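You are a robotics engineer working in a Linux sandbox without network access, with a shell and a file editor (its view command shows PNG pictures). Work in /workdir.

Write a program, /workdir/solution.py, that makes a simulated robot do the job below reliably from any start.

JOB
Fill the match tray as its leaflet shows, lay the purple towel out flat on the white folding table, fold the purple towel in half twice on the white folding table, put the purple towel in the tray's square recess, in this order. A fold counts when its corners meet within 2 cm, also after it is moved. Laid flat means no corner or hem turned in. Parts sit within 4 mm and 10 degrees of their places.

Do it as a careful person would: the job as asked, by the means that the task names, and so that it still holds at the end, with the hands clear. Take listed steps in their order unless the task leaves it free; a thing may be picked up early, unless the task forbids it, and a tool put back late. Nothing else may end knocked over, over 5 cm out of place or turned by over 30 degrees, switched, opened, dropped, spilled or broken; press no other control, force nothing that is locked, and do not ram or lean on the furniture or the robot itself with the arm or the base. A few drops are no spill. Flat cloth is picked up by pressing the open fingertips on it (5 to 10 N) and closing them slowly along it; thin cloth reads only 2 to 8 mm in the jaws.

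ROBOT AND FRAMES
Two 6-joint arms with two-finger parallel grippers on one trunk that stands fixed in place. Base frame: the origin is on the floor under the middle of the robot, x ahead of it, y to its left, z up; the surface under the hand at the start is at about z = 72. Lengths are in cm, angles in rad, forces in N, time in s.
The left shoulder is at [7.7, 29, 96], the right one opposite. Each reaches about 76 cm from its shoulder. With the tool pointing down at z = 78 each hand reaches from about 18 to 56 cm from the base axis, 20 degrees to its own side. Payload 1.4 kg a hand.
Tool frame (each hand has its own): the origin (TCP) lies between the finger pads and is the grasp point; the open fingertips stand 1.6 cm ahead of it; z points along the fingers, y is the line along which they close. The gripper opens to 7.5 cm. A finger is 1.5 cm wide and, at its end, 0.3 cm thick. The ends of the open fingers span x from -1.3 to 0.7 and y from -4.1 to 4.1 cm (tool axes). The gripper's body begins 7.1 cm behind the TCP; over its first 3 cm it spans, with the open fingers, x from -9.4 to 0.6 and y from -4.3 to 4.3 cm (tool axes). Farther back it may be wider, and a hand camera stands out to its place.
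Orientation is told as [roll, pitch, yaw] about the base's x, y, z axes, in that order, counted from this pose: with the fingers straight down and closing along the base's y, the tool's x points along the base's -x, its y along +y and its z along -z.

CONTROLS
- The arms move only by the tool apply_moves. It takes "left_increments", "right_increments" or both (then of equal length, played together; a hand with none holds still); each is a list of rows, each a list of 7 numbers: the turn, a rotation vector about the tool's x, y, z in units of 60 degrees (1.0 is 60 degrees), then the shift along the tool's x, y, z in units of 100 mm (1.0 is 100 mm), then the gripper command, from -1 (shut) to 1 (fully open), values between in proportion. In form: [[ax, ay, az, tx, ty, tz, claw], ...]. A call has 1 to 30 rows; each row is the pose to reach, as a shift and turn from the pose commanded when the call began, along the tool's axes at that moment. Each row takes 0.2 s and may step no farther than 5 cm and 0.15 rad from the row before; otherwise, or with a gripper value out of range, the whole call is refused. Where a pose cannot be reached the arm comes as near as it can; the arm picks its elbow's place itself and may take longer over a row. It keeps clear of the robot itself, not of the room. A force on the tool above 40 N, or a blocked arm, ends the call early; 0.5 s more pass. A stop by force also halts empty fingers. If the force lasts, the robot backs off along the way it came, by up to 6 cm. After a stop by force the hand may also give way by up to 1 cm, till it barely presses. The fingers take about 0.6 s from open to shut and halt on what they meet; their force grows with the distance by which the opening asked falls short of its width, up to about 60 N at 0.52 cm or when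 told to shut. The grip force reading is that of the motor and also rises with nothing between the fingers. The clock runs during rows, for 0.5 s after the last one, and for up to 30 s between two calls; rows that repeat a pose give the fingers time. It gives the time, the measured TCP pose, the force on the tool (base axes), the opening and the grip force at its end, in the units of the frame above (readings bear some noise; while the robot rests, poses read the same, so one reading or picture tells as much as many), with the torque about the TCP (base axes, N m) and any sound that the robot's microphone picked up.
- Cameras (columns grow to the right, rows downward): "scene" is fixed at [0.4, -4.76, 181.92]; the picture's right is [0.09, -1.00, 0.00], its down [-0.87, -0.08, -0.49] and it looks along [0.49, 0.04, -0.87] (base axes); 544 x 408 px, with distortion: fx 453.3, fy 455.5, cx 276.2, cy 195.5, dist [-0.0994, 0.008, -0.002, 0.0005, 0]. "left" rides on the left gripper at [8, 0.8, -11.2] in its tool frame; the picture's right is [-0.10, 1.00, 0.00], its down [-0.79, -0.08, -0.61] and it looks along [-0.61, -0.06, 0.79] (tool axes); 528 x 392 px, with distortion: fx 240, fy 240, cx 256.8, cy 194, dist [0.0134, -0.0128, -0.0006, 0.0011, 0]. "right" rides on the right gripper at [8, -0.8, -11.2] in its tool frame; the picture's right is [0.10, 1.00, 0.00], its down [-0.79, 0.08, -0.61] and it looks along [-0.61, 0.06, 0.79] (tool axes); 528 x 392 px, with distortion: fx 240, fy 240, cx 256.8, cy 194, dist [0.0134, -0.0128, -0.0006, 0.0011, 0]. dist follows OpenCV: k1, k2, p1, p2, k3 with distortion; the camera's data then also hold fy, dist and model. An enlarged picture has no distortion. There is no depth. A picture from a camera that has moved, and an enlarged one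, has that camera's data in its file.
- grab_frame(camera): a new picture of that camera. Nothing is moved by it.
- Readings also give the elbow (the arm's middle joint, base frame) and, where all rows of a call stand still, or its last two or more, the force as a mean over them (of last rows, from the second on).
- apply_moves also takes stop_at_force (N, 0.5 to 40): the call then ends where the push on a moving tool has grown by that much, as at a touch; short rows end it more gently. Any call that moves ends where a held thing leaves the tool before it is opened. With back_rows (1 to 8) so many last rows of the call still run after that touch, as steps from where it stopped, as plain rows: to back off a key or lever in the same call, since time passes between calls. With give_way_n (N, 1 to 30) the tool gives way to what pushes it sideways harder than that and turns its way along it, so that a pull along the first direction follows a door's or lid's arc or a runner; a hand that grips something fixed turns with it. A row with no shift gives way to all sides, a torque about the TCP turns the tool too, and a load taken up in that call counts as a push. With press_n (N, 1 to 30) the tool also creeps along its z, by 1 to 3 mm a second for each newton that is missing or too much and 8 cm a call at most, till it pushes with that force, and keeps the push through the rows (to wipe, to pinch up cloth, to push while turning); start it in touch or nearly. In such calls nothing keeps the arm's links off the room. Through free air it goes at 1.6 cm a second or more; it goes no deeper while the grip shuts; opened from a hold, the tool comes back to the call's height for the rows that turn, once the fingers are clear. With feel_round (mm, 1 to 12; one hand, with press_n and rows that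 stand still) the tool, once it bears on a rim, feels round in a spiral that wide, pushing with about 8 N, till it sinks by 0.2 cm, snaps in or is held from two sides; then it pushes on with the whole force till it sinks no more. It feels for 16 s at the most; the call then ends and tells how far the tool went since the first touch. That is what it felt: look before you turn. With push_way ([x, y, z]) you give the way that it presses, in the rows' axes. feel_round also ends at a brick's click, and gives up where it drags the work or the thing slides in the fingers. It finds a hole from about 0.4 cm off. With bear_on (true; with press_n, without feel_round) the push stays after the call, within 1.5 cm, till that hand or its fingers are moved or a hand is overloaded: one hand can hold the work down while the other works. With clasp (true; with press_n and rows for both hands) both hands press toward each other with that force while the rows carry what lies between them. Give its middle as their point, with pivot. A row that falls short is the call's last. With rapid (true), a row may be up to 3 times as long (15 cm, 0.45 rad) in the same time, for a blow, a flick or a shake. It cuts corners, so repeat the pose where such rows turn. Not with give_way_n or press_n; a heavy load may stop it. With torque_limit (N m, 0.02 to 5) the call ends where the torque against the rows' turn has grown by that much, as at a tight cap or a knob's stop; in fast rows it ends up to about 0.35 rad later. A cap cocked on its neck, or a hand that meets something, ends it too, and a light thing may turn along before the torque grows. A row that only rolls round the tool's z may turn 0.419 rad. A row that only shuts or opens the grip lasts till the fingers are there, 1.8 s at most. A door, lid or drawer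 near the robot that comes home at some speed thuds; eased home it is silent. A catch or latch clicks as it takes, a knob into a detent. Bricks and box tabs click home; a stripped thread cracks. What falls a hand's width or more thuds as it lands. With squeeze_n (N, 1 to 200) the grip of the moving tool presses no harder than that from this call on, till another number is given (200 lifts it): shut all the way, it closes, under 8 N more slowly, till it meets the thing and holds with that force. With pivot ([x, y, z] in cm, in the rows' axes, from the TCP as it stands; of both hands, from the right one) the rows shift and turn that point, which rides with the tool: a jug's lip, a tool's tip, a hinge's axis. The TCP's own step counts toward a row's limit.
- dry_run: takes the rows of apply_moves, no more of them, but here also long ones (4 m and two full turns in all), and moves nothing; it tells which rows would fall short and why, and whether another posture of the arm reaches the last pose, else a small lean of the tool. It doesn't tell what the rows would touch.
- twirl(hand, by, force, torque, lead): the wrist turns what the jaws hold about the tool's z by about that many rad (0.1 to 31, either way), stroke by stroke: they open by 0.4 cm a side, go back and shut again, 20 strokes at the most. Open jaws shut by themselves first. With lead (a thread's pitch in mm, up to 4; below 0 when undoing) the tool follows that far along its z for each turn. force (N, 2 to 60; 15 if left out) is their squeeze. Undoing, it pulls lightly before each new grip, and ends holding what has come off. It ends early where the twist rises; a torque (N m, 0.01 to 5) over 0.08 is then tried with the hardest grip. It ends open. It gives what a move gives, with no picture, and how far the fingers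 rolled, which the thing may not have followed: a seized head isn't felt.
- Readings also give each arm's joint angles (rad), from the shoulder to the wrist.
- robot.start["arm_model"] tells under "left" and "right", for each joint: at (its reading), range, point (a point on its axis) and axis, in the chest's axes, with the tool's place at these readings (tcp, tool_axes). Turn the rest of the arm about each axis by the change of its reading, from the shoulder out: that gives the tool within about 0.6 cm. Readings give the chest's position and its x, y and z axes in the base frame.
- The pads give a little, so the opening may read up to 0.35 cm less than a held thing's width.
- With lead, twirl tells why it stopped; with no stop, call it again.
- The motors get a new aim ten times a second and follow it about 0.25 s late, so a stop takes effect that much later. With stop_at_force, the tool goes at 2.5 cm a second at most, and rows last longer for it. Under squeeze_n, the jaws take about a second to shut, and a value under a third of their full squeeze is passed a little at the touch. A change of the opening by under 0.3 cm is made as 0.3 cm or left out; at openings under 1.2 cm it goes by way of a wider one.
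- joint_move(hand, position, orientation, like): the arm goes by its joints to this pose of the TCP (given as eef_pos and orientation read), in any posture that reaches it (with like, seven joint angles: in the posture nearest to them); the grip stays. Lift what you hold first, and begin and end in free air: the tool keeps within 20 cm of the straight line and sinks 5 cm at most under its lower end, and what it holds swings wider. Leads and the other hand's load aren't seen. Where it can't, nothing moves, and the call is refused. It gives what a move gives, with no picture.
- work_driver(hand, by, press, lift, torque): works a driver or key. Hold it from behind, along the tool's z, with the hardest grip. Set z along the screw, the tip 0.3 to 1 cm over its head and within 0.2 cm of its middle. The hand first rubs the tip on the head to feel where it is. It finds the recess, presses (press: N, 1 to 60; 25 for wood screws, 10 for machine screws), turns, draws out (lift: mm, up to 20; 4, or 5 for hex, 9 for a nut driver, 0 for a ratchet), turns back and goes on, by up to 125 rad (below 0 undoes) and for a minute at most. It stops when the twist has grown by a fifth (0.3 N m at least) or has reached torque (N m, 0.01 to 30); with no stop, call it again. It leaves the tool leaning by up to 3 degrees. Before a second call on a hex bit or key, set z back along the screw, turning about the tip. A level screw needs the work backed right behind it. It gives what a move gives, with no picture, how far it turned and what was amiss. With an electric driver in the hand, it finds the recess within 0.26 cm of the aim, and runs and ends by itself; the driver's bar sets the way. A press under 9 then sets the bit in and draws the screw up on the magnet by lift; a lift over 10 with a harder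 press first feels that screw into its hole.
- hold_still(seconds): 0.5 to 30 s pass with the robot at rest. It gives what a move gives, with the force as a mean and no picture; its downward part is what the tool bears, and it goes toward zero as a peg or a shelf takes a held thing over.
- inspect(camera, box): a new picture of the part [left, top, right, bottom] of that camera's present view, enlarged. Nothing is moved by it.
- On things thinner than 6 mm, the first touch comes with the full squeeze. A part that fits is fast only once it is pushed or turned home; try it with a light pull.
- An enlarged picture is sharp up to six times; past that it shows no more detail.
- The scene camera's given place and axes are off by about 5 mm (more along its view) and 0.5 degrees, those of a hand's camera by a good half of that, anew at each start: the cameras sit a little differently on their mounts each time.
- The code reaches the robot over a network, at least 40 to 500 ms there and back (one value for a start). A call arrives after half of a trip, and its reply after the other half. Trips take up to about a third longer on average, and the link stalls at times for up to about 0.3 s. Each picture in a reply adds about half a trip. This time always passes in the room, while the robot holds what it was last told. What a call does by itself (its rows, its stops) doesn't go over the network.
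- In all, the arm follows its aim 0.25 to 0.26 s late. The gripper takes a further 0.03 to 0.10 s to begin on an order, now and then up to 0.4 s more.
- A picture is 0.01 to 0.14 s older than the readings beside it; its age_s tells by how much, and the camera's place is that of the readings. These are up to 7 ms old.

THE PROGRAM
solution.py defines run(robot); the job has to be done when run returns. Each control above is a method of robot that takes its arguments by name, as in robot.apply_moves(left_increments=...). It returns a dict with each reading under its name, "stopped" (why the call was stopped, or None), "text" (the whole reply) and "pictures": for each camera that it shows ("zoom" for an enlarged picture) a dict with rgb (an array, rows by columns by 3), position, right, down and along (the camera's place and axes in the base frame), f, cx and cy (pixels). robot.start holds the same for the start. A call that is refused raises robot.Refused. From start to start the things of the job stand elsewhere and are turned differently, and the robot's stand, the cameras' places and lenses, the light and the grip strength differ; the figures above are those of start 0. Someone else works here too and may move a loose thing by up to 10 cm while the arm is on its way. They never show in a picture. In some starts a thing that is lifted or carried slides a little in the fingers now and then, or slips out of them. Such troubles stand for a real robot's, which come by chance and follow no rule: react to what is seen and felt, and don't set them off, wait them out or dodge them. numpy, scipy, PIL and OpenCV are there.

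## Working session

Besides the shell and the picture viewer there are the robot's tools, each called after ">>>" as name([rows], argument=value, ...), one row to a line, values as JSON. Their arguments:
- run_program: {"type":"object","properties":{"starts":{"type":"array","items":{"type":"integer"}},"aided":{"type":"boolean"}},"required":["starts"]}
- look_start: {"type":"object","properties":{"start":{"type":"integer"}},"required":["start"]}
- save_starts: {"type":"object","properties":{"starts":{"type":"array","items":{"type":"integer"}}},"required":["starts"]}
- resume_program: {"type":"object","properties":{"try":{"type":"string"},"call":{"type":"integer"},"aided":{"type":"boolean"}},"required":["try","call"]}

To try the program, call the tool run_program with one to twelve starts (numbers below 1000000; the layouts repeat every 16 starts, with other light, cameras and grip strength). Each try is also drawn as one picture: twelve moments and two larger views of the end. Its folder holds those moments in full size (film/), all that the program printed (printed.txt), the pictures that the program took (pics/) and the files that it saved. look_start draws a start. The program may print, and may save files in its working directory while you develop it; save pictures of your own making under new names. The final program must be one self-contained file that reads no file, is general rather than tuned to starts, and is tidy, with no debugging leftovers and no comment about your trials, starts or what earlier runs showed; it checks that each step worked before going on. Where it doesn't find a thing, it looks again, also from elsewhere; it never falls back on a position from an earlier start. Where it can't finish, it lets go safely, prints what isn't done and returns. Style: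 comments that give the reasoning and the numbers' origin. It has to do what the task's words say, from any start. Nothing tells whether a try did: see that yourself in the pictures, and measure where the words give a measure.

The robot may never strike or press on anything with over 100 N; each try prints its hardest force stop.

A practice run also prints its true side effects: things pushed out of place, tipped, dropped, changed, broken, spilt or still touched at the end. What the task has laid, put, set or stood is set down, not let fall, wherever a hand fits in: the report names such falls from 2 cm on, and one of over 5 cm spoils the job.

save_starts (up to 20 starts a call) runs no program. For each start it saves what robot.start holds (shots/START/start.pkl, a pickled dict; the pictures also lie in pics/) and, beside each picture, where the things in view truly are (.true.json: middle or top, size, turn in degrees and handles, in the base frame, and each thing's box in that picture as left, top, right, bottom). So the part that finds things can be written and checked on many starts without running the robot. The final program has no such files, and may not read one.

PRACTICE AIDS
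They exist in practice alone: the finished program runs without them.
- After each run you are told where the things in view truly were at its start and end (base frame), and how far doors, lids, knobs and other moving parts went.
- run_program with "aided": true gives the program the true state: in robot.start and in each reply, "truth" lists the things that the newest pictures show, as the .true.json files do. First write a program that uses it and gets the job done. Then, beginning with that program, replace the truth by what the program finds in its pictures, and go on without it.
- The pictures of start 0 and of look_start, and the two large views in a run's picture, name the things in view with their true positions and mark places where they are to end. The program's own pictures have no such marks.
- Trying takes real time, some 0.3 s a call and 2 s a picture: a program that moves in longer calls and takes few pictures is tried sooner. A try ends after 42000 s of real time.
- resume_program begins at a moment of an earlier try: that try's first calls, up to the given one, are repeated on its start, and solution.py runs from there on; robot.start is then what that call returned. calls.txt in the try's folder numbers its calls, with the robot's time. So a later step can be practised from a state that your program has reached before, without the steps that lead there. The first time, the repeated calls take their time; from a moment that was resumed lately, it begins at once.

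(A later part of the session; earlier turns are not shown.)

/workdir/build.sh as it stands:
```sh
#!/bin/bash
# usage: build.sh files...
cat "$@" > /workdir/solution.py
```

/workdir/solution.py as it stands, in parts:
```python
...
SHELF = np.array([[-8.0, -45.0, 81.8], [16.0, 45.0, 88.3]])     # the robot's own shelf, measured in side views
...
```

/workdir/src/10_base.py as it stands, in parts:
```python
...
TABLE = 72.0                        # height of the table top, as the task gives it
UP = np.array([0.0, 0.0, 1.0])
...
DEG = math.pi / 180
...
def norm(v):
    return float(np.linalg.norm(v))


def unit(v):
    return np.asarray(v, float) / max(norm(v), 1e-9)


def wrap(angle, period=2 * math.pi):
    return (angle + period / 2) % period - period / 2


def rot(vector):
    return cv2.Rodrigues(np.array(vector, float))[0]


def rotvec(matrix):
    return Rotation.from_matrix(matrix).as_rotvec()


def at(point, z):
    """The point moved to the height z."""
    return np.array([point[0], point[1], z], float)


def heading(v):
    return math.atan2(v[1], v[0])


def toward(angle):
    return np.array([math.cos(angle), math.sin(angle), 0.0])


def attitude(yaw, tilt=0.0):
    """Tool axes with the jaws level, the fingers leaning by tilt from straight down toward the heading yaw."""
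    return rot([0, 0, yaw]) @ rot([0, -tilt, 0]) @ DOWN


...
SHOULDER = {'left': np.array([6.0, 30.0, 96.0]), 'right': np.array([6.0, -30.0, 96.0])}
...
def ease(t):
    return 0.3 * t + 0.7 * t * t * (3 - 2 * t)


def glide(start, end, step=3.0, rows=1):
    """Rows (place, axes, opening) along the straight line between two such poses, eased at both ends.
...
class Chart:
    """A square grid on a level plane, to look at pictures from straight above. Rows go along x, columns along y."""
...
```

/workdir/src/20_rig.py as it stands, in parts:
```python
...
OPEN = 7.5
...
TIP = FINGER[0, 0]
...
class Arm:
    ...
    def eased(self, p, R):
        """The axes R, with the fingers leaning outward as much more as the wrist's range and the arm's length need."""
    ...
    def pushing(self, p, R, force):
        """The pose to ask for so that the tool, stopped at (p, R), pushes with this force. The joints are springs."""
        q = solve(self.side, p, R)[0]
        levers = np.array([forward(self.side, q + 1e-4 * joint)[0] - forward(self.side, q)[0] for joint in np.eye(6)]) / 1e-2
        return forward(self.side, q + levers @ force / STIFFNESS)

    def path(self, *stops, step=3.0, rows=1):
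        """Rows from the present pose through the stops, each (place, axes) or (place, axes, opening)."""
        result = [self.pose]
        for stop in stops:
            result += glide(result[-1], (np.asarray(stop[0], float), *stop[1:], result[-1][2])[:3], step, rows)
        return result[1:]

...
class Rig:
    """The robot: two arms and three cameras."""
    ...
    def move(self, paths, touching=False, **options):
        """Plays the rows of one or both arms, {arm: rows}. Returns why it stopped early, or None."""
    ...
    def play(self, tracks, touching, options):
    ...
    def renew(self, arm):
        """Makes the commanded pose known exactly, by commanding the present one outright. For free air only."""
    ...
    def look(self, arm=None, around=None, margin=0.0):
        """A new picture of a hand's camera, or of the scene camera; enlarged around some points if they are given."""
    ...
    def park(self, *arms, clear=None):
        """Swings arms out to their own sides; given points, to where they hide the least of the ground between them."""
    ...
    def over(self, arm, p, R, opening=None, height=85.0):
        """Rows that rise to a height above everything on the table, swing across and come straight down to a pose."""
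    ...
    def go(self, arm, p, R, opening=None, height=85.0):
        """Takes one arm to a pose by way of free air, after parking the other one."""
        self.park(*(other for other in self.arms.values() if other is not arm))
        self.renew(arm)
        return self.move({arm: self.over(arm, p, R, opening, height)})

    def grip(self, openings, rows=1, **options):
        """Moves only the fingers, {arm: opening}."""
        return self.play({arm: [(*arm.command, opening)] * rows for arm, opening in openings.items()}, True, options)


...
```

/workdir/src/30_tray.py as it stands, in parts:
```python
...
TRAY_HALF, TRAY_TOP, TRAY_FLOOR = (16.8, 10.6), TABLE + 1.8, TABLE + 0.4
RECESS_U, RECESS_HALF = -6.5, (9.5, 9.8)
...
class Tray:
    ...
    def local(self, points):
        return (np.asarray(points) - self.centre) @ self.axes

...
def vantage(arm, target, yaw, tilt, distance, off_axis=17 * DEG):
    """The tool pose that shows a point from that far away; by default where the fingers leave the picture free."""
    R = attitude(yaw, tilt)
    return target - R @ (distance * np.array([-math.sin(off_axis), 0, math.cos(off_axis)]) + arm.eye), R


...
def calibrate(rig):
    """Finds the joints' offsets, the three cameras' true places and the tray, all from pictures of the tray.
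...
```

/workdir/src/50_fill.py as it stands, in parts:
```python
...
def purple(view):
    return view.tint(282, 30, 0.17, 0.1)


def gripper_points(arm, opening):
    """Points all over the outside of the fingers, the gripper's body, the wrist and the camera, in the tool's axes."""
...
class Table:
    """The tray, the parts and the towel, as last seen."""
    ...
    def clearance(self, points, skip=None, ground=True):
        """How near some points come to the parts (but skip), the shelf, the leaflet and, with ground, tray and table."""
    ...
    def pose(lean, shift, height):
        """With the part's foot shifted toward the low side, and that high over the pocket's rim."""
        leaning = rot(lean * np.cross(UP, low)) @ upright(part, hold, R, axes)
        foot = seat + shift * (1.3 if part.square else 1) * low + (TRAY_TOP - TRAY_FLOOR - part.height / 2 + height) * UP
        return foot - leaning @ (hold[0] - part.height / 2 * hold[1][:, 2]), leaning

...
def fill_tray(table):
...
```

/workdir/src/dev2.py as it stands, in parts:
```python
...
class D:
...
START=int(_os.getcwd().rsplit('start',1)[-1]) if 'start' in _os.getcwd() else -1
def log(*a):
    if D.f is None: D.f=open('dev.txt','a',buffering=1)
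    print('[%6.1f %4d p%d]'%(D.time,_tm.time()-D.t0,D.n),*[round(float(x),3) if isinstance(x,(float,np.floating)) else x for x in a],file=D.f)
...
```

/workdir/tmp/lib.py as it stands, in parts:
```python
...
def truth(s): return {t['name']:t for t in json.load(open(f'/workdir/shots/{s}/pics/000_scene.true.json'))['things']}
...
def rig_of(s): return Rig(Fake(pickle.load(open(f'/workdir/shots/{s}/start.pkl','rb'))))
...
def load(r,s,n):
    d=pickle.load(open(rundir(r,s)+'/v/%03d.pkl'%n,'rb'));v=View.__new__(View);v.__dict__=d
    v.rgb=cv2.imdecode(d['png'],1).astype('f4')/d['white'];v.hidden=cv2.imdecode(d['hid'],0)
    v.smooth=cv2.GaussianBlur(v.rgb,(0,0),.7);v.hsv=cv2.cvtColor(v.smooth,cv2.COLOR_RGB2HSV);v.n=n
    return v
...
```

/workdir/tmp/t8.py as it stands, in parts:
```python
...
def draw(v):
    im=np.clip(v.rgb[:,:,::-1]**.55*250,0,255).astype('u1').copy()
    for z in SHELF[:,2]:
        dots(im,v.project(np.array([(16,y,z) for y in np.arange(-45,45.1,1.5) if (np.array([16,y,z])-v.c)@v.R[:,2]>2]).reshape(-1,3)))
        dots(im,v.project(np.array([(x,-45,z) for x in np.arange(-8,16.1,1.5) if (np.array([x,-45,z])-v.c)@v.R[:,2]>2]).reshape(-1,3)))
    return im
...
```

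```bash
cd /workdir && cat tmp/sheet.py; ls runs/005_start4 runs/005_start4/pics | head -80; cat runs/005_start4/printed.txt | cut -c1-220 | head -70
```

```text
import sys,cv2,numpy as np,pickle
L=pickle.load(open(sys.argv[1]+'/log.pkl','rb'))
idx=eval(sys.argv[2]) if len(sys.argv)>2 else range(len(L))
n=int(sys.argv[3]) if len(sys.argv)>3 else 3
w=min(544,1632//n);h=w*3//4
ims=[]
for i in idx:
    im=cv2.resize(L[i]['pic']['rgb'][:,:,::-1],(w,h),interpolation=cv2.INTER_AREA);cv2.putText(im,f"{i} {L[i]['tag']}",(4,16),0,.55,(0,255,255),2);ims.append(im)
while len(ims)%n: ims.append(ims[0]*0)
cv2.imwrite('/workdir/tmp/a.png',np.vstack([np.hstack(ims[i:i+n]) for i in range(0,len(ims),n)]))
runs/005_start4:
calls.txt
film
film.png
log.pkl
pics
printed.txt
solution.py

runs/005_start4/pics:
000_left.json
000_left.png
000_right.json
000_right.png
000_scene.json
000_scene.png
002_zoom.json
002_zoom.png
006_left.json
006_left.png
009_left.json
009_left.png
012_left.json
012_left.png
014_left.json
014_left.png
017_left.json
017_left.png
018_scene.json
018_scene.png
020_left.json
020_left.png
021_zoom.json
021_zoom.png
025_zoom.json
025_zoom.png
029_zoom.json
029_zoom.png
 t=9.9 real=49 left p=[63.27, 7.36, 74.4] o=[0.0, -0.613, -0.375] F=[2.0, -1.0, 0.7] gap=4.9 gf=0.0
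down t=12.1 real=68 left p=[63.88, 7.26, 73.47] o=[0.0, -0.64, -0.377] F=[-5.2, 2.0, 4.7] gap=4.9 gf=0.0
shut t=16.7 real=127 left p=[64.25, 6.92, 73.48] o=[0.002, -0.654, -0.381] F=[-1.9, 0.6, 3.0] gap=0.39 gf=53.1
up t=19.7 real=169 left p=[59.29, 10.43, 86.27] o=[0.012, -0.529, -0.388] F=[0.8, -0.4, -1.4] gap=0.37 gf=53.0
up t=24.4 real=232 left p=[48.01, 21.82, 112.36] o=[-0.011, -0.784, -0.019] F=[2.0, -0.7, 1.1] gap=0.36 gf=53.7
{'name': 'purple towel', 'centre': [49.3, 21.5, 95.3], 'corners': [[42.2, 27.5, 90.9], [43.5, 18.1, 86.9], [52.8, 19.0, 89.4], [55.8, 26.2, 87.1]], 'top_z': 112.3, 'own_corners': [[42.2, 27.5, 90.9], [50.4, 21.7, 78.1], 
 t=32.0 real=340 left p=[26.06, 21.63, 76.03] o=[-0.004, -0.019, 0.009] F=[-0.5, 0.4, -0.1] gap=0.36 gf=52.7
{'name': 'purple towel', 'centre': [39.4, 20.6, 73.1], 'corners': [[48.3, 29.6, 72.7], [24.1, 21.5, 75.8], [30.1, 13.9, 73.2], [49.3, 14.3, 73.4]], 'top_z': 75.9, 'own_corners': [[36.0, 23.3, 72.3], [46.7, 22.1, 72.3], [
{'name': 'purple towel', 'centre': [39.4, 20.5, 73.0], 'corners': [[48.2, 29.6, 72.7], [22.8, 20.3, 73.4], [29.6, 13.5, 73.3], [49.3, 14.3, 73.4]], 'top_z': 75.3, 'own_corners': [[35.9, 23.3, 72.3], [46.7, 22.1, 72.3], [
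 t=36.4 real=395 left p=[24.58, 34.95, 97.31] o=[0.002, 0.023, 0.012] F=[-0.4, -1.0, -0.2] gap=3.76 gf=0.0
```

```bash
cd /workdir && python3 tmp/sheet.py runs/005_start4 "range(1,10)" 3
```

```text
(no output)
```

View /workdir/tmp/a.png

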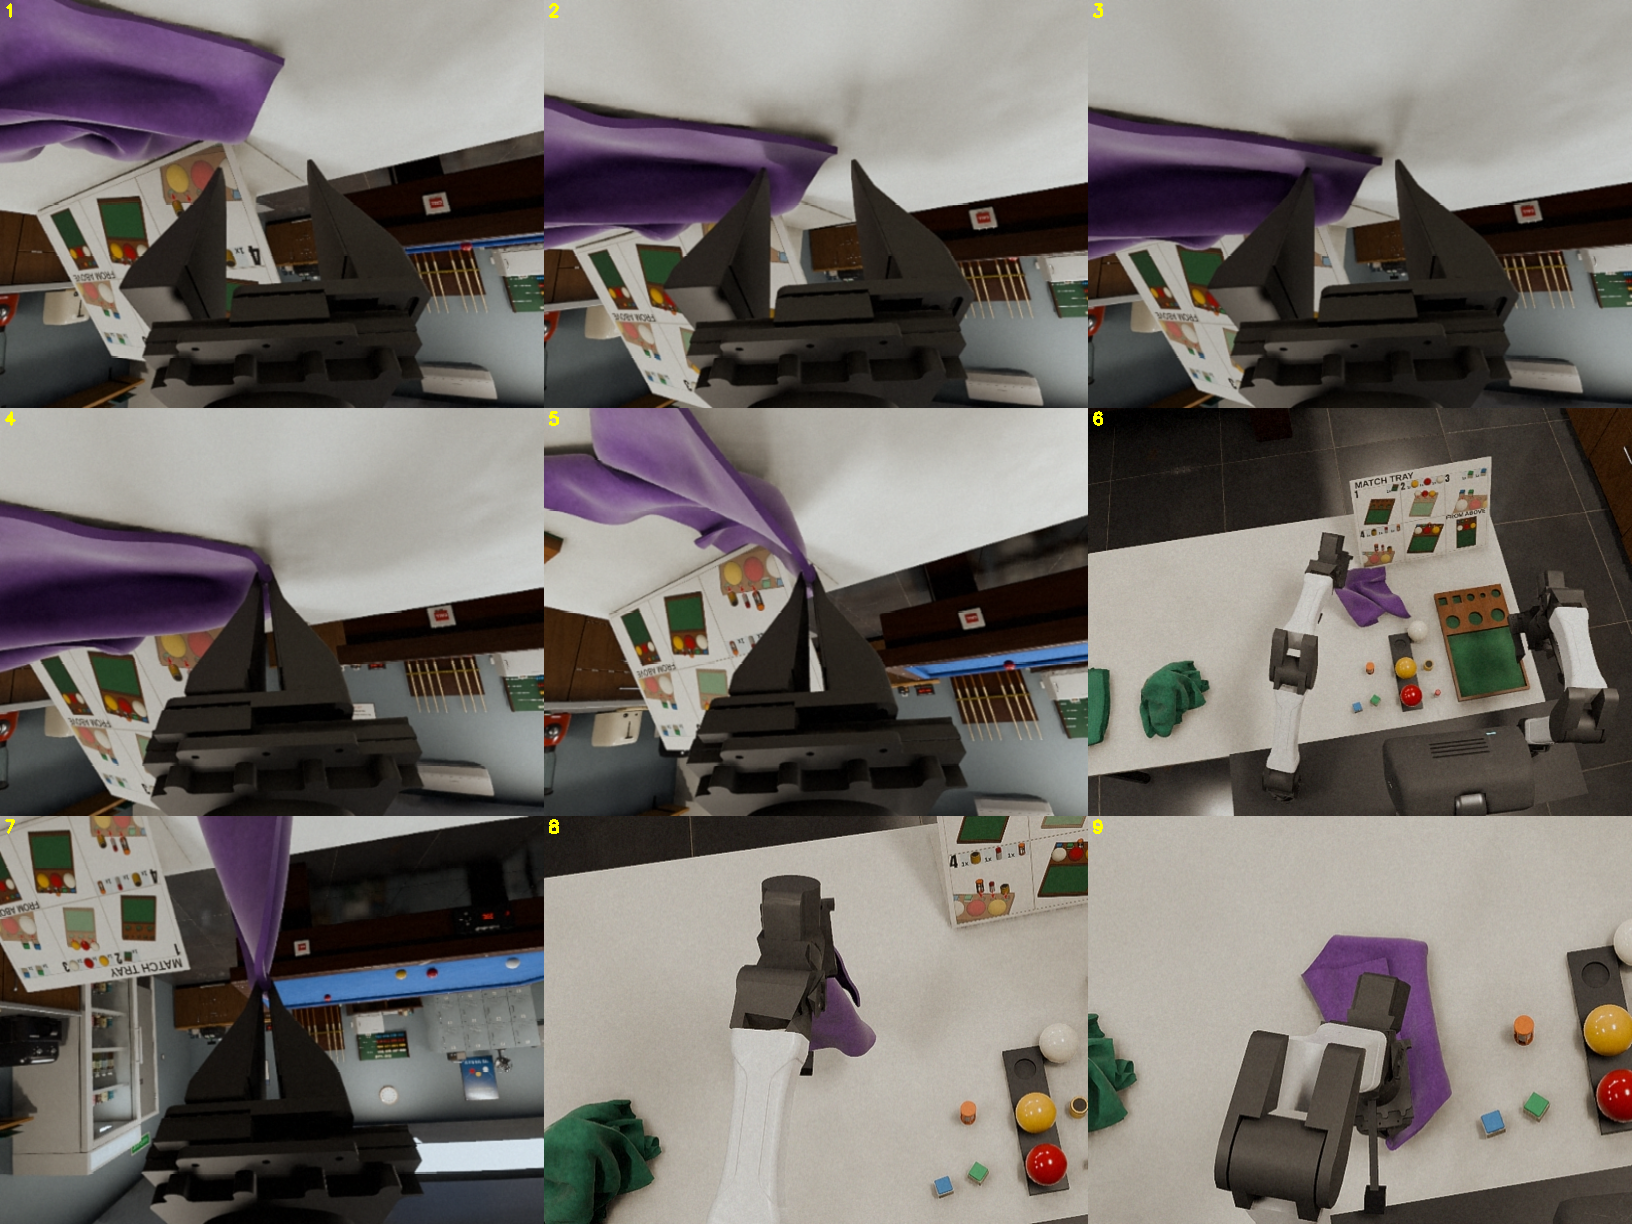

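```bash
cd /workdir
cat > src/60_cloth.py <<'E'


# ----------------------------------------------------------------------------------------------- handling cloth

TOWEL, LAYER = 24.5, 0.3    # the towel's side and thickness
PRESS = 6.5                 # N; the task asks for 5 to 10


def pad(R):
    """The point, in the tool's axes, where the shut fingertips meet the table."""
    return np.array([0.1 + 0.55 * np.clip(-R[2, 0] / 0.15, -1, 1), 0.0, TIP])


def tip_pose(point, R):
    return point - R @ pad(R), R


def tip_of(arm):
    p, R, _ = arm.pose
    return p + R @ pad(R)


def hand_yaw(R):
    return heading(R[:, 1]) - math.pi / 2


def pinch_axes(table, arm, point, yaw, freedom, either_way=True):
    """The hand's axes for a pinch at a point with level jaws, as near to this yaw as the arm's reach allows.

    Returns (cost, axes), or None.
    """
    body, options = gripper_points(arm, 4.0), []
    for flip, turn, tilt in itertools.product(range(1 + either_way), range(-freedom, freedom + 1, 5), range(-8, 45, 3)):
        options.append((abs(turn) / 25 + abs(tilt - 10) / 25, attitude(yaw + flip * math.pi + turn * DEG, tilt * DEG)))
    best = None
    for cost, R in sorted(options, key=lambda option: option[0]):
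        if best and cost >= best[0]:
            break
        p = tip_pose(point, R)[0]
        slack = min(arm.slack(p, R), arm.slack(p + 4 * UP, R))
        cost += 2 * max(0.0, 0.25 - slack)
        if slack > 0.05 and (not best or cost < best[0]) and table.clearance(p + UP + body @ R.T) > 0.5:
            best = cost, R
    return best


def together(stops, step=2.0, rows=1):
    """Rows that take several arms' fingertips through their stops in step, {arm: [(point, axes), ...]}."""
    paths = {arm: [arm.pose] for arm in stops}
    for i in range(len(next(iter(stops.values())))):
        ends = {}
        for arm, own in stops.items():
            point, R = own[i]
            ends[arm] = (*tip_pose(point, arm.eased(*tip_pose(point, R))), arm.opening)
        count = max(len(glide(paths[arm][-1], end, step, rows)) for arm, end in ends.items())
        for arm, end in ends.items():
            paths[arm] += glide(paths[arm][-1], end, step, count)
    return {arm: path[1:] for arm, path in paths.items()}


def along(curves, count):
    """Rows that take fingertips along curves, {arm: function from 0..1 to (point, axes)}."""
    paths = {arm: [] for arm in curves}
    for t, (arm, curve) in itertools.product(ease(np.arange(1, count + 1) / count), curves.items()):
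        point, R = curve(t)
        paths[arm].append((*tip_pose(point, arm.eased(*tip_pose(point, R))), arm.opening))
    return paths


def blend(R0, R1, t):
    return R0 @ rot(t * rotvec(R0.T @ R1))


def pinch(rig, spots, force=PRESS):
    """Presses the open fingertips on the cloth and closes them slowly; spots is {arm: (point, axes)}."""
    rig.move(together({arm: [(point + 0.8 * UP, R)] for arm, (point, R) in spots.items()}, 1.3, 2), touching=True)
    paths = {}
    for arm, (point, R) in spots.items():
        touch = tip_pose(point, R)
        paths[arm] = arm.path(touch, step=0.4) + [(*arm.pushing(*touch, -share * force * UP), arm.opening)
                                                  for share in (0.35, 0.7, 1.0, 1.0)]
    rig.move(paths, touching=True)
    # The gripper takes steps of 3 mm or more only, and none under 1.2 cm but the last.
    count = max(2, int((max(arm.opening for arm in spots) - 1.3) / 0.4))
    rig.play({arm: [(*arm.command, opening) for opening in [*np.linspace(arm.opening, 1.3, count + 1)[1:], 0.0, 0.0]]
              for arm in spots}, True, {'squeeze_n': 200})


def has_cloth(arm):
    return arm.gap > 0.15


def release(rig, arms, opening=3.0):
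    rig.grip({arm: opening for arm in arms})
    rig.move(together({arm: [(tip_of(arm) + 6 * UP, arm.pose[1])] for arm in arms}, 1.5))
E
cat > tmp/e7.py <<'E'

def tw(): return D.truth['purple towel']
def own(): return np.array(tw()['own_corners'],float)
def state(rig,tag):
    o=own(); log('==',tag,'open',tw()['lies_open'],'top',tw()['top_z'],'own',o.tolist(),[(a.side,tip_of(a),round(a.gap,2)) for a in rig.arms.values()])
def shot(rig,tag,arms=(),scene=True,m=5):
    D.tag=tag
    for a in arms: rig.look(a,[tip_of(a)],m)
    if scene: rig.look(None,np.r_[own(),[tw()['centre']]],9)
    state(rig,tag); D.tag=''
def survey(rig,tag,spots=((0,15,36),)):
    c=at(tw()['centre'],TABLE+.5);D.tag=tag
    for arm in rig.arms.values():
        for turn,tilt,dist in spots:
            poses=[vantage(arm,c,heading(c-SHOULDER[arm.side])+turn*DEG,t*DEG,dist) for t in range(tilt,50,5)]
            poses=[q for q in poses if arm.slack(*q)>.08]
            if poses: rig.go(arm,*poses[0],OPEN); rig.look(arm,[c],17)
    rig.park(*rig.arms.values(),clear=np.array([c+[i,j,0] for i in(-14,14) for j in(-14,14)]))
    v=rig.look(None,[c],19); state(rig,tag); D.tag=''
    return v
def blob(v,z):
    c=np.array(tw()['centre']);ch=Chart(c-24,c+24,.15);m=(ch.draw(v,purple(v),z)>.5)
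    return ch.xy[m]
def both(rig,table,spots,opening,force,tag):
    for a in spots: rig.renew(a)
    rig.move({a:rig.over(a,*tip_pose(P+4*UP,R),opening) for a,(P,R) in spots.items()})
    shot(rig,tag+' hover',spots,False,6)
    pinch(rig,spots,force)
    log('pinch',[(a.side,P,hand_yaw(R)/DEG,math.asin(-R[2,0])/DEG,a.force) for a,(P,R) in spots.items()])
    shot(rig,tag+' shut',spots,False,4)
    rig.move(together({a:[(tip_of(a)+3*UP,a.pose[1])] for a in spots},1.0))
    shot(rig,tag+' lifted',spots,False,5)
    return all(has_cloth(a) for a in spots)
def flatten(rig,table,v,V,site,i_l,i_r):
    L,Rr=rig.arms.values();o=own();pts=blob(v,TABLE+.6);spots={};rel={}
    for a,i in (L,i_l),(Rr,i_r):
        C=o[i];near=pts[np.linalg.norm(pts-C[:2],axis=1)<3];d=unit(at(near.mean(0)-C[:2],0))
        P=at(C+(V['w0']/2-.5)*d,TABLE+LAYER)
        R=pinch_axes(table,a,P,heading(d)+math.pi/2,50)[1]
        y=R[:,1]*np.sign(R[:,1]@d)
        P=at(C+(V['w0']/2-.5)*y+(d-(d@y)*y)*1.5,TABLE+LAYER)
        spots[a]=P,R;rel[a]=wrap(hand_yaw(R)-heading(d));log('corner',C,'d',heading(d)/DEG)
    if not both(rig,table,spots,V['w0'],V['F'],'spread'):
        release(rig,spots);return False
    c,psi=site;far,left=toward(psi),toward(psi+math.pi/2);sg={L:1,Rr:-1}
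    mid=at((tip_of(L)+tip_of(Rr))/2,0);heap=at(tw()['centre'],0)
    Rs={a:pinch_axes(table,a,at(c+10.5*far+sg[a]*10.5*left,TABLE+1),psi-sg[a]*45*DEG,25,False)[1] for a in sg}
    top=TABLE+26;start=c-16*far
    rig.move(together({a:[(at(mid-10*far+sg[a]*9*left,TABLE+21),blend(a.pose[1],Rs[a],.5)),(at(start+sg[a]*9*left,top),Rs[a])] for a in sg},2.5))
    shot(rig,'hung',(),True)
    rig.move(together({a:[(at(start+sg[a]*12*left,top),Rs[a])] for a in sg},1.0),touching=True)
    s=norm(tip_of(L)-tip_of(Rr));log('span',s,L.force,Rr.force);shot(rig,'taut',(),True)
    h=s/2-V['slack'];end=c+h*far
    def curve(a): return lambda t:(at(start+t*(end-start)+sg[a]*h*left,TABLE+1.2+(top-TABLE-1.2)*max(0,1-t/.92)),Rs[a])
    rig.move(along({a:curve(a) for a in sg},20),touching=True)
    rig.move(together({a:[(at(end+sg[a]*h*left,TABLE+.6),Rs[a])] for a in sg},.5),touching=True)
    shot(rig,'laid',sg,False,6)
    release(rig,sg);shot(rig,'let go',sg,False,8)
    return True
def named(psi):
    o=own();c=o.mean(0);far,left=toward(psi),toward(psi+math.pi/2)
    return {(i,j):int(np.argmax((o-c)@(i*far+j*left))) for i in(-1,1) for j in(-1,1)}
def fold1(rig,table,V,psi):
    L,Rr=rig.arms.values();o=own();ix=named(psi);sg={L:1,Rr:-1}
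    far=unit(at(o[ix[1,1]]+o[ix[1,-1]]-o[ix[-1,1]]-o[ix[-1,-1]],0));left=np.cross(UP,far);psi=heading(far)
    spots={};ends={};inset={}
    for a,s in sg.items():
        C=o[ix[1,s]];R=pinch_axes(table,a,C-1.5*far-1.5*s*left,psi-s*(90-V['turn'])*DEG,20,False)[1]
        d=R[:,1]*-np.sign(R[:,1]@far);ang=math.acos(min(1,-d@far));n=unit(-s*left-(-s*left@d)*d)
        off=(V['w']/2-V['over'])*d+(1.3+max(0,-V['over'])*.3)*math.cos(2*ang)*n
        spots[a]=at(C+off,TABLE+LAYER),R;inset[a]=off-2*(off@far)*far
        yaw=psi-s*(math.pi/2+ang)
        ends[a]=pinch_axes(table,a,o[ix[-1,s]]+inset[a],yaw,60,False)[1]
    if not both(rig,table,spots,V['w'],V['F'],'fold1'):
        release(rig,spots);return False
    o=own();A={a:tip_of(a) for a in sg};RA={a:a.pose[1] for a in sg}
    B={a:at(o[ix[-1,s]]+inset[a],TABLE+1.0) for a,s in sg.items()}
    def curve(a,t0,t1):
        def f(t):
            t=t0+t*(t1-t0);ph=.25+t*(math.pi-.25);k=(math.cos(.25)-math.cos(ph))/(math.cos(.25)+1)
            return at(A[a]+k*(B[a]-A[a]),TABLE+1.0+V['arc']*norm((B[a]-A[a])[:2])/2*math.sin(ph)),blend(RA[a],ends[a],k)
        return f
    rig.move(along({a:curve(a,0,.8) for a in sg},16));shot(rig,'fold1 arc',sg,True,11)
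    o=own();B={a:at(o[ix[-1,s]]+inset[a],TABLE+1.0) for a,s in sg.items()}
    rig.move(along({a:curve(a,.8,1) for a in sg},6),touching=True);log('aim',list(B.values()),'inset',list(inset.values()),[hand_yaw(R)/DEG for R in ends.values()])
    shot(rig,'fold1 down',sg,False,6)
    release(rig,sg);shot(rig,'fold1 let go',sg,False,8)
    o=own();log('FOLD1',[o[ix[1,s]]-o[ix[-1,s]] for s in(1,-1)])
    return ix
def fold2(rig,table,V,ix):
    L,Rr=rig.arms.values();o=own()
    left=unit(at(o[ix[-1,1]]-o[ix[-1,-1]],0));far=np.cross(left,UP)
    def spot(s,o): return (o[ix[1,s]]+o[ix[-1,s]])/2+V['u2']*far-s*(V['w2']/2-V['over2'])*left
    P=at(spot(1,o),TABLE+2*LAYER);R=pinch_axes(table,L,P,heading(far),0)[1]
    if not both(rig,table,{L:(P,R)},V['w2'],V['F']+1,'fold2'):
        release(rig,[L]);return False
    A=tip_of(L);RA=L.pose[1]
    def curve(t0,t1):
        def f(t):
            t=t0+t*(t1-t0);ph=.25+t*(math.pi-.25);k=(math.cos(.25)-math.cos(ph))/(math.cos(.25)+1)
            return at(A+k*(B-A),TABLE+1.8+V['arc']*norm((B-A)[:2])/2*math.sin(ph)),R
        return f
    B=spot(-1,own());rig.move(along({L:curve(0,.8)},16));shot(rig,'fold2 arc',[L],True,11)
    B=spot(-1,own());rig.move(along({L:curve(.8,1)},6),touching=True);log('aim',B)
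    shot(rig,'fold2 down',[L],False,8)
    release(rig,[L]);shot(rig,'fold2 let go',[L],False,9)
    o=own();log('FOLD2',o-o[ix[-1,-1]],max(norm(a-b) for a in o for b in o))
    return left
def carry(rig,table,V,v,left):
    L,Rr=rig.arms.values();far=np.cross(left,UP);pts=blob(v,TABLE+1.5)
    a,b=pts@far[:2],pts@left[:2];spine=np.percentile(b,99);mid=(np.percentile(a,1)+np.percentile(a,99))/2
    log('packet',np.percentile(a,[1,99]),np.percentile(b,[1,99]))
    P=at(mid*far+(spine+.6-V['w3']/2)*left,TABLE+3*LAYER);goal=table.tray.point(RECESS_U,0,TRAY_FLOOR)
    R=pinch_axes(table,Rr,P,heading(far),15)[1]
    if not both(rig,table,{Rr:(P,R)},V['w3'],V['F']+2,'carry'):
        release(rig,[Rr]);return False
    lv=table.tray.axes[:,1];R2=pinch_axes(table,Rr,goal+4*lv+UP,table.tray.yaw,10,False)[1]
    rig.move(together({Rr:[(at(P-5*left,TABLE+15),R),(at(goal-7*lv,TABLE+14),R2)]},2.5));shot(rig,'carried',[Rr],True,12)
    rig.move(along({Rr:lambda t:(at(goal+(-7+10.5*t)*lv,TABLE+14-12.3*t),R2)},12),touching=True);shot(rig,'in',[Rr],False,10)
    release(rig,[Rr],Rr.gap+2.5);shot(rig,'end',[Rr],False,12)
    o=own();log('END',table.tray.local(o),max(norm(a-b) for a in o for b in o))
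BASE=dict(w0=4.5,F=6.5,slack=.2,turn=0,w=4.0,over=.5,arc=.85,u2=5.0,w2=5.0,over2=.5,w3=6.0)
VAR={4:{},5:dict(turn=45),12:dict(turn=45,w=3.0,w0=3.5,w2=4,u2=3.5),20:dict(over=-.8,over2=-.8,w3=7.4),21:dict(turn=45,over=-1.5,w2=6.5,w3=5),28:dict(turn=20,w=5.0,F=8,w0=5.5,u2=2.5)}
def run(robot):
    rig=Rig(robot)
    try:
        tray=calibrate(rig)
        table=Table(rig,tray)
        if START not in VAR:
            try: fill_tray(table)
            finally: rig.park(*rig.arms.values()); rig.look(); survey(rig,'heap',((0,15,30),(-30,15,24),(30,15,24)))
            return
        V={**BASE,**VAR[START]};log(V)
        v=survey(rig,'heap',((0,15,30),(-30,15,24),(30,15,24)))
        site=np.array([38.,{4:25.5,5:21,12:17}[START%16],0]),0.
        pair=3,2
        for k in range(3):
            flatten(rig,table,v,V,site,*pair)
            v=survey(rig,'flat?');o=own()
            sides=np.linalg.norm(o-np.roll(o,1,0),axis=1);log('FLAT',sides,tw()['lies_open'])
            if sides.min()>22.5: break
            if sides.min()>16: ix=named(0);pair=ix[1,1],ix[1,-1]
        else: return
        ix=fold1(rig,table,V,0.) or fold1(rig,table,{**V,'w':5.5,'F':9,'over':-1},0.)
        v=survey(rig,'half')
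        left=fold2(rig,table,V,ix)
        if left is False: left=fold2(rig,table,{**V,'w2':7,'F':9,'over2':-1},ix)
        v=survey(rig,'quarter')
        carry(rig,table,V,v,left)
        survey(rig,'final')
    except Exception:
        log(_tb.format_exc()); print('error')
E
python3 - <<'E'
import json
for s in (4,5,12):
    T={t['name']:t for t in json.load(open(f'/workdir/shots/{s}/pics/000_scene.true.json'))['things']}
    print(s,[(k[:8],v.get('centre',v.get('top'))[:2]) for k,v in T.items()])
E
cat > tmp/t10.py <<'E'
exec(open('/workdir/tmp/lib.py').read())
rig=rig_of(4);tb=Table(rig,Tray(39.5,-29.9,0));L,Rr=rig.arms.values()
def f(a,P,yaw,fr):
    t=time.time();r=pinch_axes(tb,a,np.array([*P,72.3]),yaw*DEG,fr,False);print(a.side,P,yaw,'->',r and (round(r[0],2),round(hand_yaw(r[1])/DEG),round(math.asin(-r[1][2,0])/DEG)),round(time.time()-t,2))
for cy in 25.5,17:
    for a,s in (L,1),(Rr,-1):
        for y in 45,90: f(a,(49,cy+s*11),-s*y,20)
        for y in 90,135: f(a,(27,cy+s*11),-s*y,60)
    f(L,(31,cy+10),0,0);f(L,(31,cy-10),0,0);f(Rr,(32,cy-2),0,15);f(Rr,(33,-26),0,10)
E
python3 tmp/t10.py
```

```text
4 [('red matc', [26.0, -6.0]), ('yellow m', [34.0, -6.0]), ('white ma', [44.7, -11.8]), ('blue mat', [25.7, 9.4]), ('green ma', [26.9, 4.0]), ('sand sho', [36.0, 4.0]), ('capped t', [25.6, -13.5]), ('round ti', [34.4, -12.9]), ('purple t', [58.7, -4.6]), ('white fo', [54.0, 30.0]), ("tray's s", [33.0, -29.9]), ('black ba', [34.0, -6.0]), ('wooden m', [39.5, -29.9])]
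5 [('red matc', [21.0, -11.0]), ('yellow m', [28.7, -18.0]), ('white ma', [43.7, -10.0]), ('blue mat', [18.2, 7.3]), ('green ma', [24.4, -0.5]), ('sand sho', [35.4, -17.7]), ('capped t', [30.8, 1.4]), ('round ti', [42.4, -18.8]), ('purple t', [53.7, -7.1]), ('white fo', [49.0, 25.0]), ("tray's s", [28.0, -34.9]), ('black ba', [29.0, -11.0]), ('wooden m', [34.5, -34.9])]
12 [('red matc', [19.7, -15.6]), ('yellow m', [36.2, -4.8]), ('white ma', [44.0, -18.5]), ('blue mat', [45.8, -25.3]), ('green ma', [26.3, -23.4]), ('sand sho', [31.3, -22.9]), ('capped t', [24.4, 0.0]), ('round ti', [54.4, -26.1]), ('purple t', [53.2, -11.8]), ('white fo', [49.0, 20.0]), ("tray's s", [28.0, -39.9]), ('wooden m', [34.5, -39.9]), ('black ba', [27.7, -15.5]), ('match tr', [74.1, -30.6])]
left (49, 36.5) -45 -> (0.0, -45, 10) 0.0
left (49, 36.5) -90 -> (0.0, -90, 10) 0.0
left (27, 36.5) -90 -> (0.0, -90, 10) 0.01
left (27, 36.5) -135 -> (np.float64(1.73), -100, 10) 0.02
right (49, 14.5) 45 -> (1.01, 45, 34) 0.01
right (49, 14.5) 90 -> (1.47, 90, 43) 0.01
right (27, 14.5) 90 -> (0.0, 90, 10) 0.01
right (27, 14.5) 135 -> (0.0, -225, 10) 0.01
left (31, 35.5) 0 -> (0.0, 0, 10) 0.0
left (31, 15.5) 0 -> (0.0, 0, 10) 0.0
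right (32, 23.5) 0 -> (1.78, 10, 43) 0.01
right (33, -26) 0 -> None 0.01
left (49, 28) -45 -> (0.0, -45, 10) 0.0
left (49, 28) -90 -> (0.0, -90, 10) 0.0
left (27, 28) -90 -> (0.0, -90, 10) 0.01
left (27, 28) -135 -> (np.float64(0.83), -120, 10) 0.01
right (49, 6) 45 -> (0.48, 45, 22) 0.0
right (49, 6) 90 -> (0.72, 90, 28) 0.0
right (27, 6) 90 -> (0.0, 90, 10) 0.01
right (27, 6) 135 -> (0.0, -225, 10) 0.01
left (31, 27) 0 -> (0.0, 0, 10) 0.0
left (31, 7) 0 -> (0.0, 0, 10) 0.0
right (32, 15) 0 -> (0.18, 0, 13) 0.0
right (33, -26) 0 -> None 0.01
```

```bash
cd /workdir && sed -i 's/goal+4\*lv+UP,/goal+4*lv+2.5*UP,/; s/{4:25.5,5:21,12:17}/{4:24.5,5:18,12:15.5}/' tmp/e7.py && ./build.sh src/[1-6]0_*.py src/dev2.py tmp/e7.py && python3 -c "
import py_compile;py_compile.compile('solution.py',doraise=True)" && python3 -m pyflakes solution.py 2>&1 | head
```

```text
python3.13: No module named pyflakes
```

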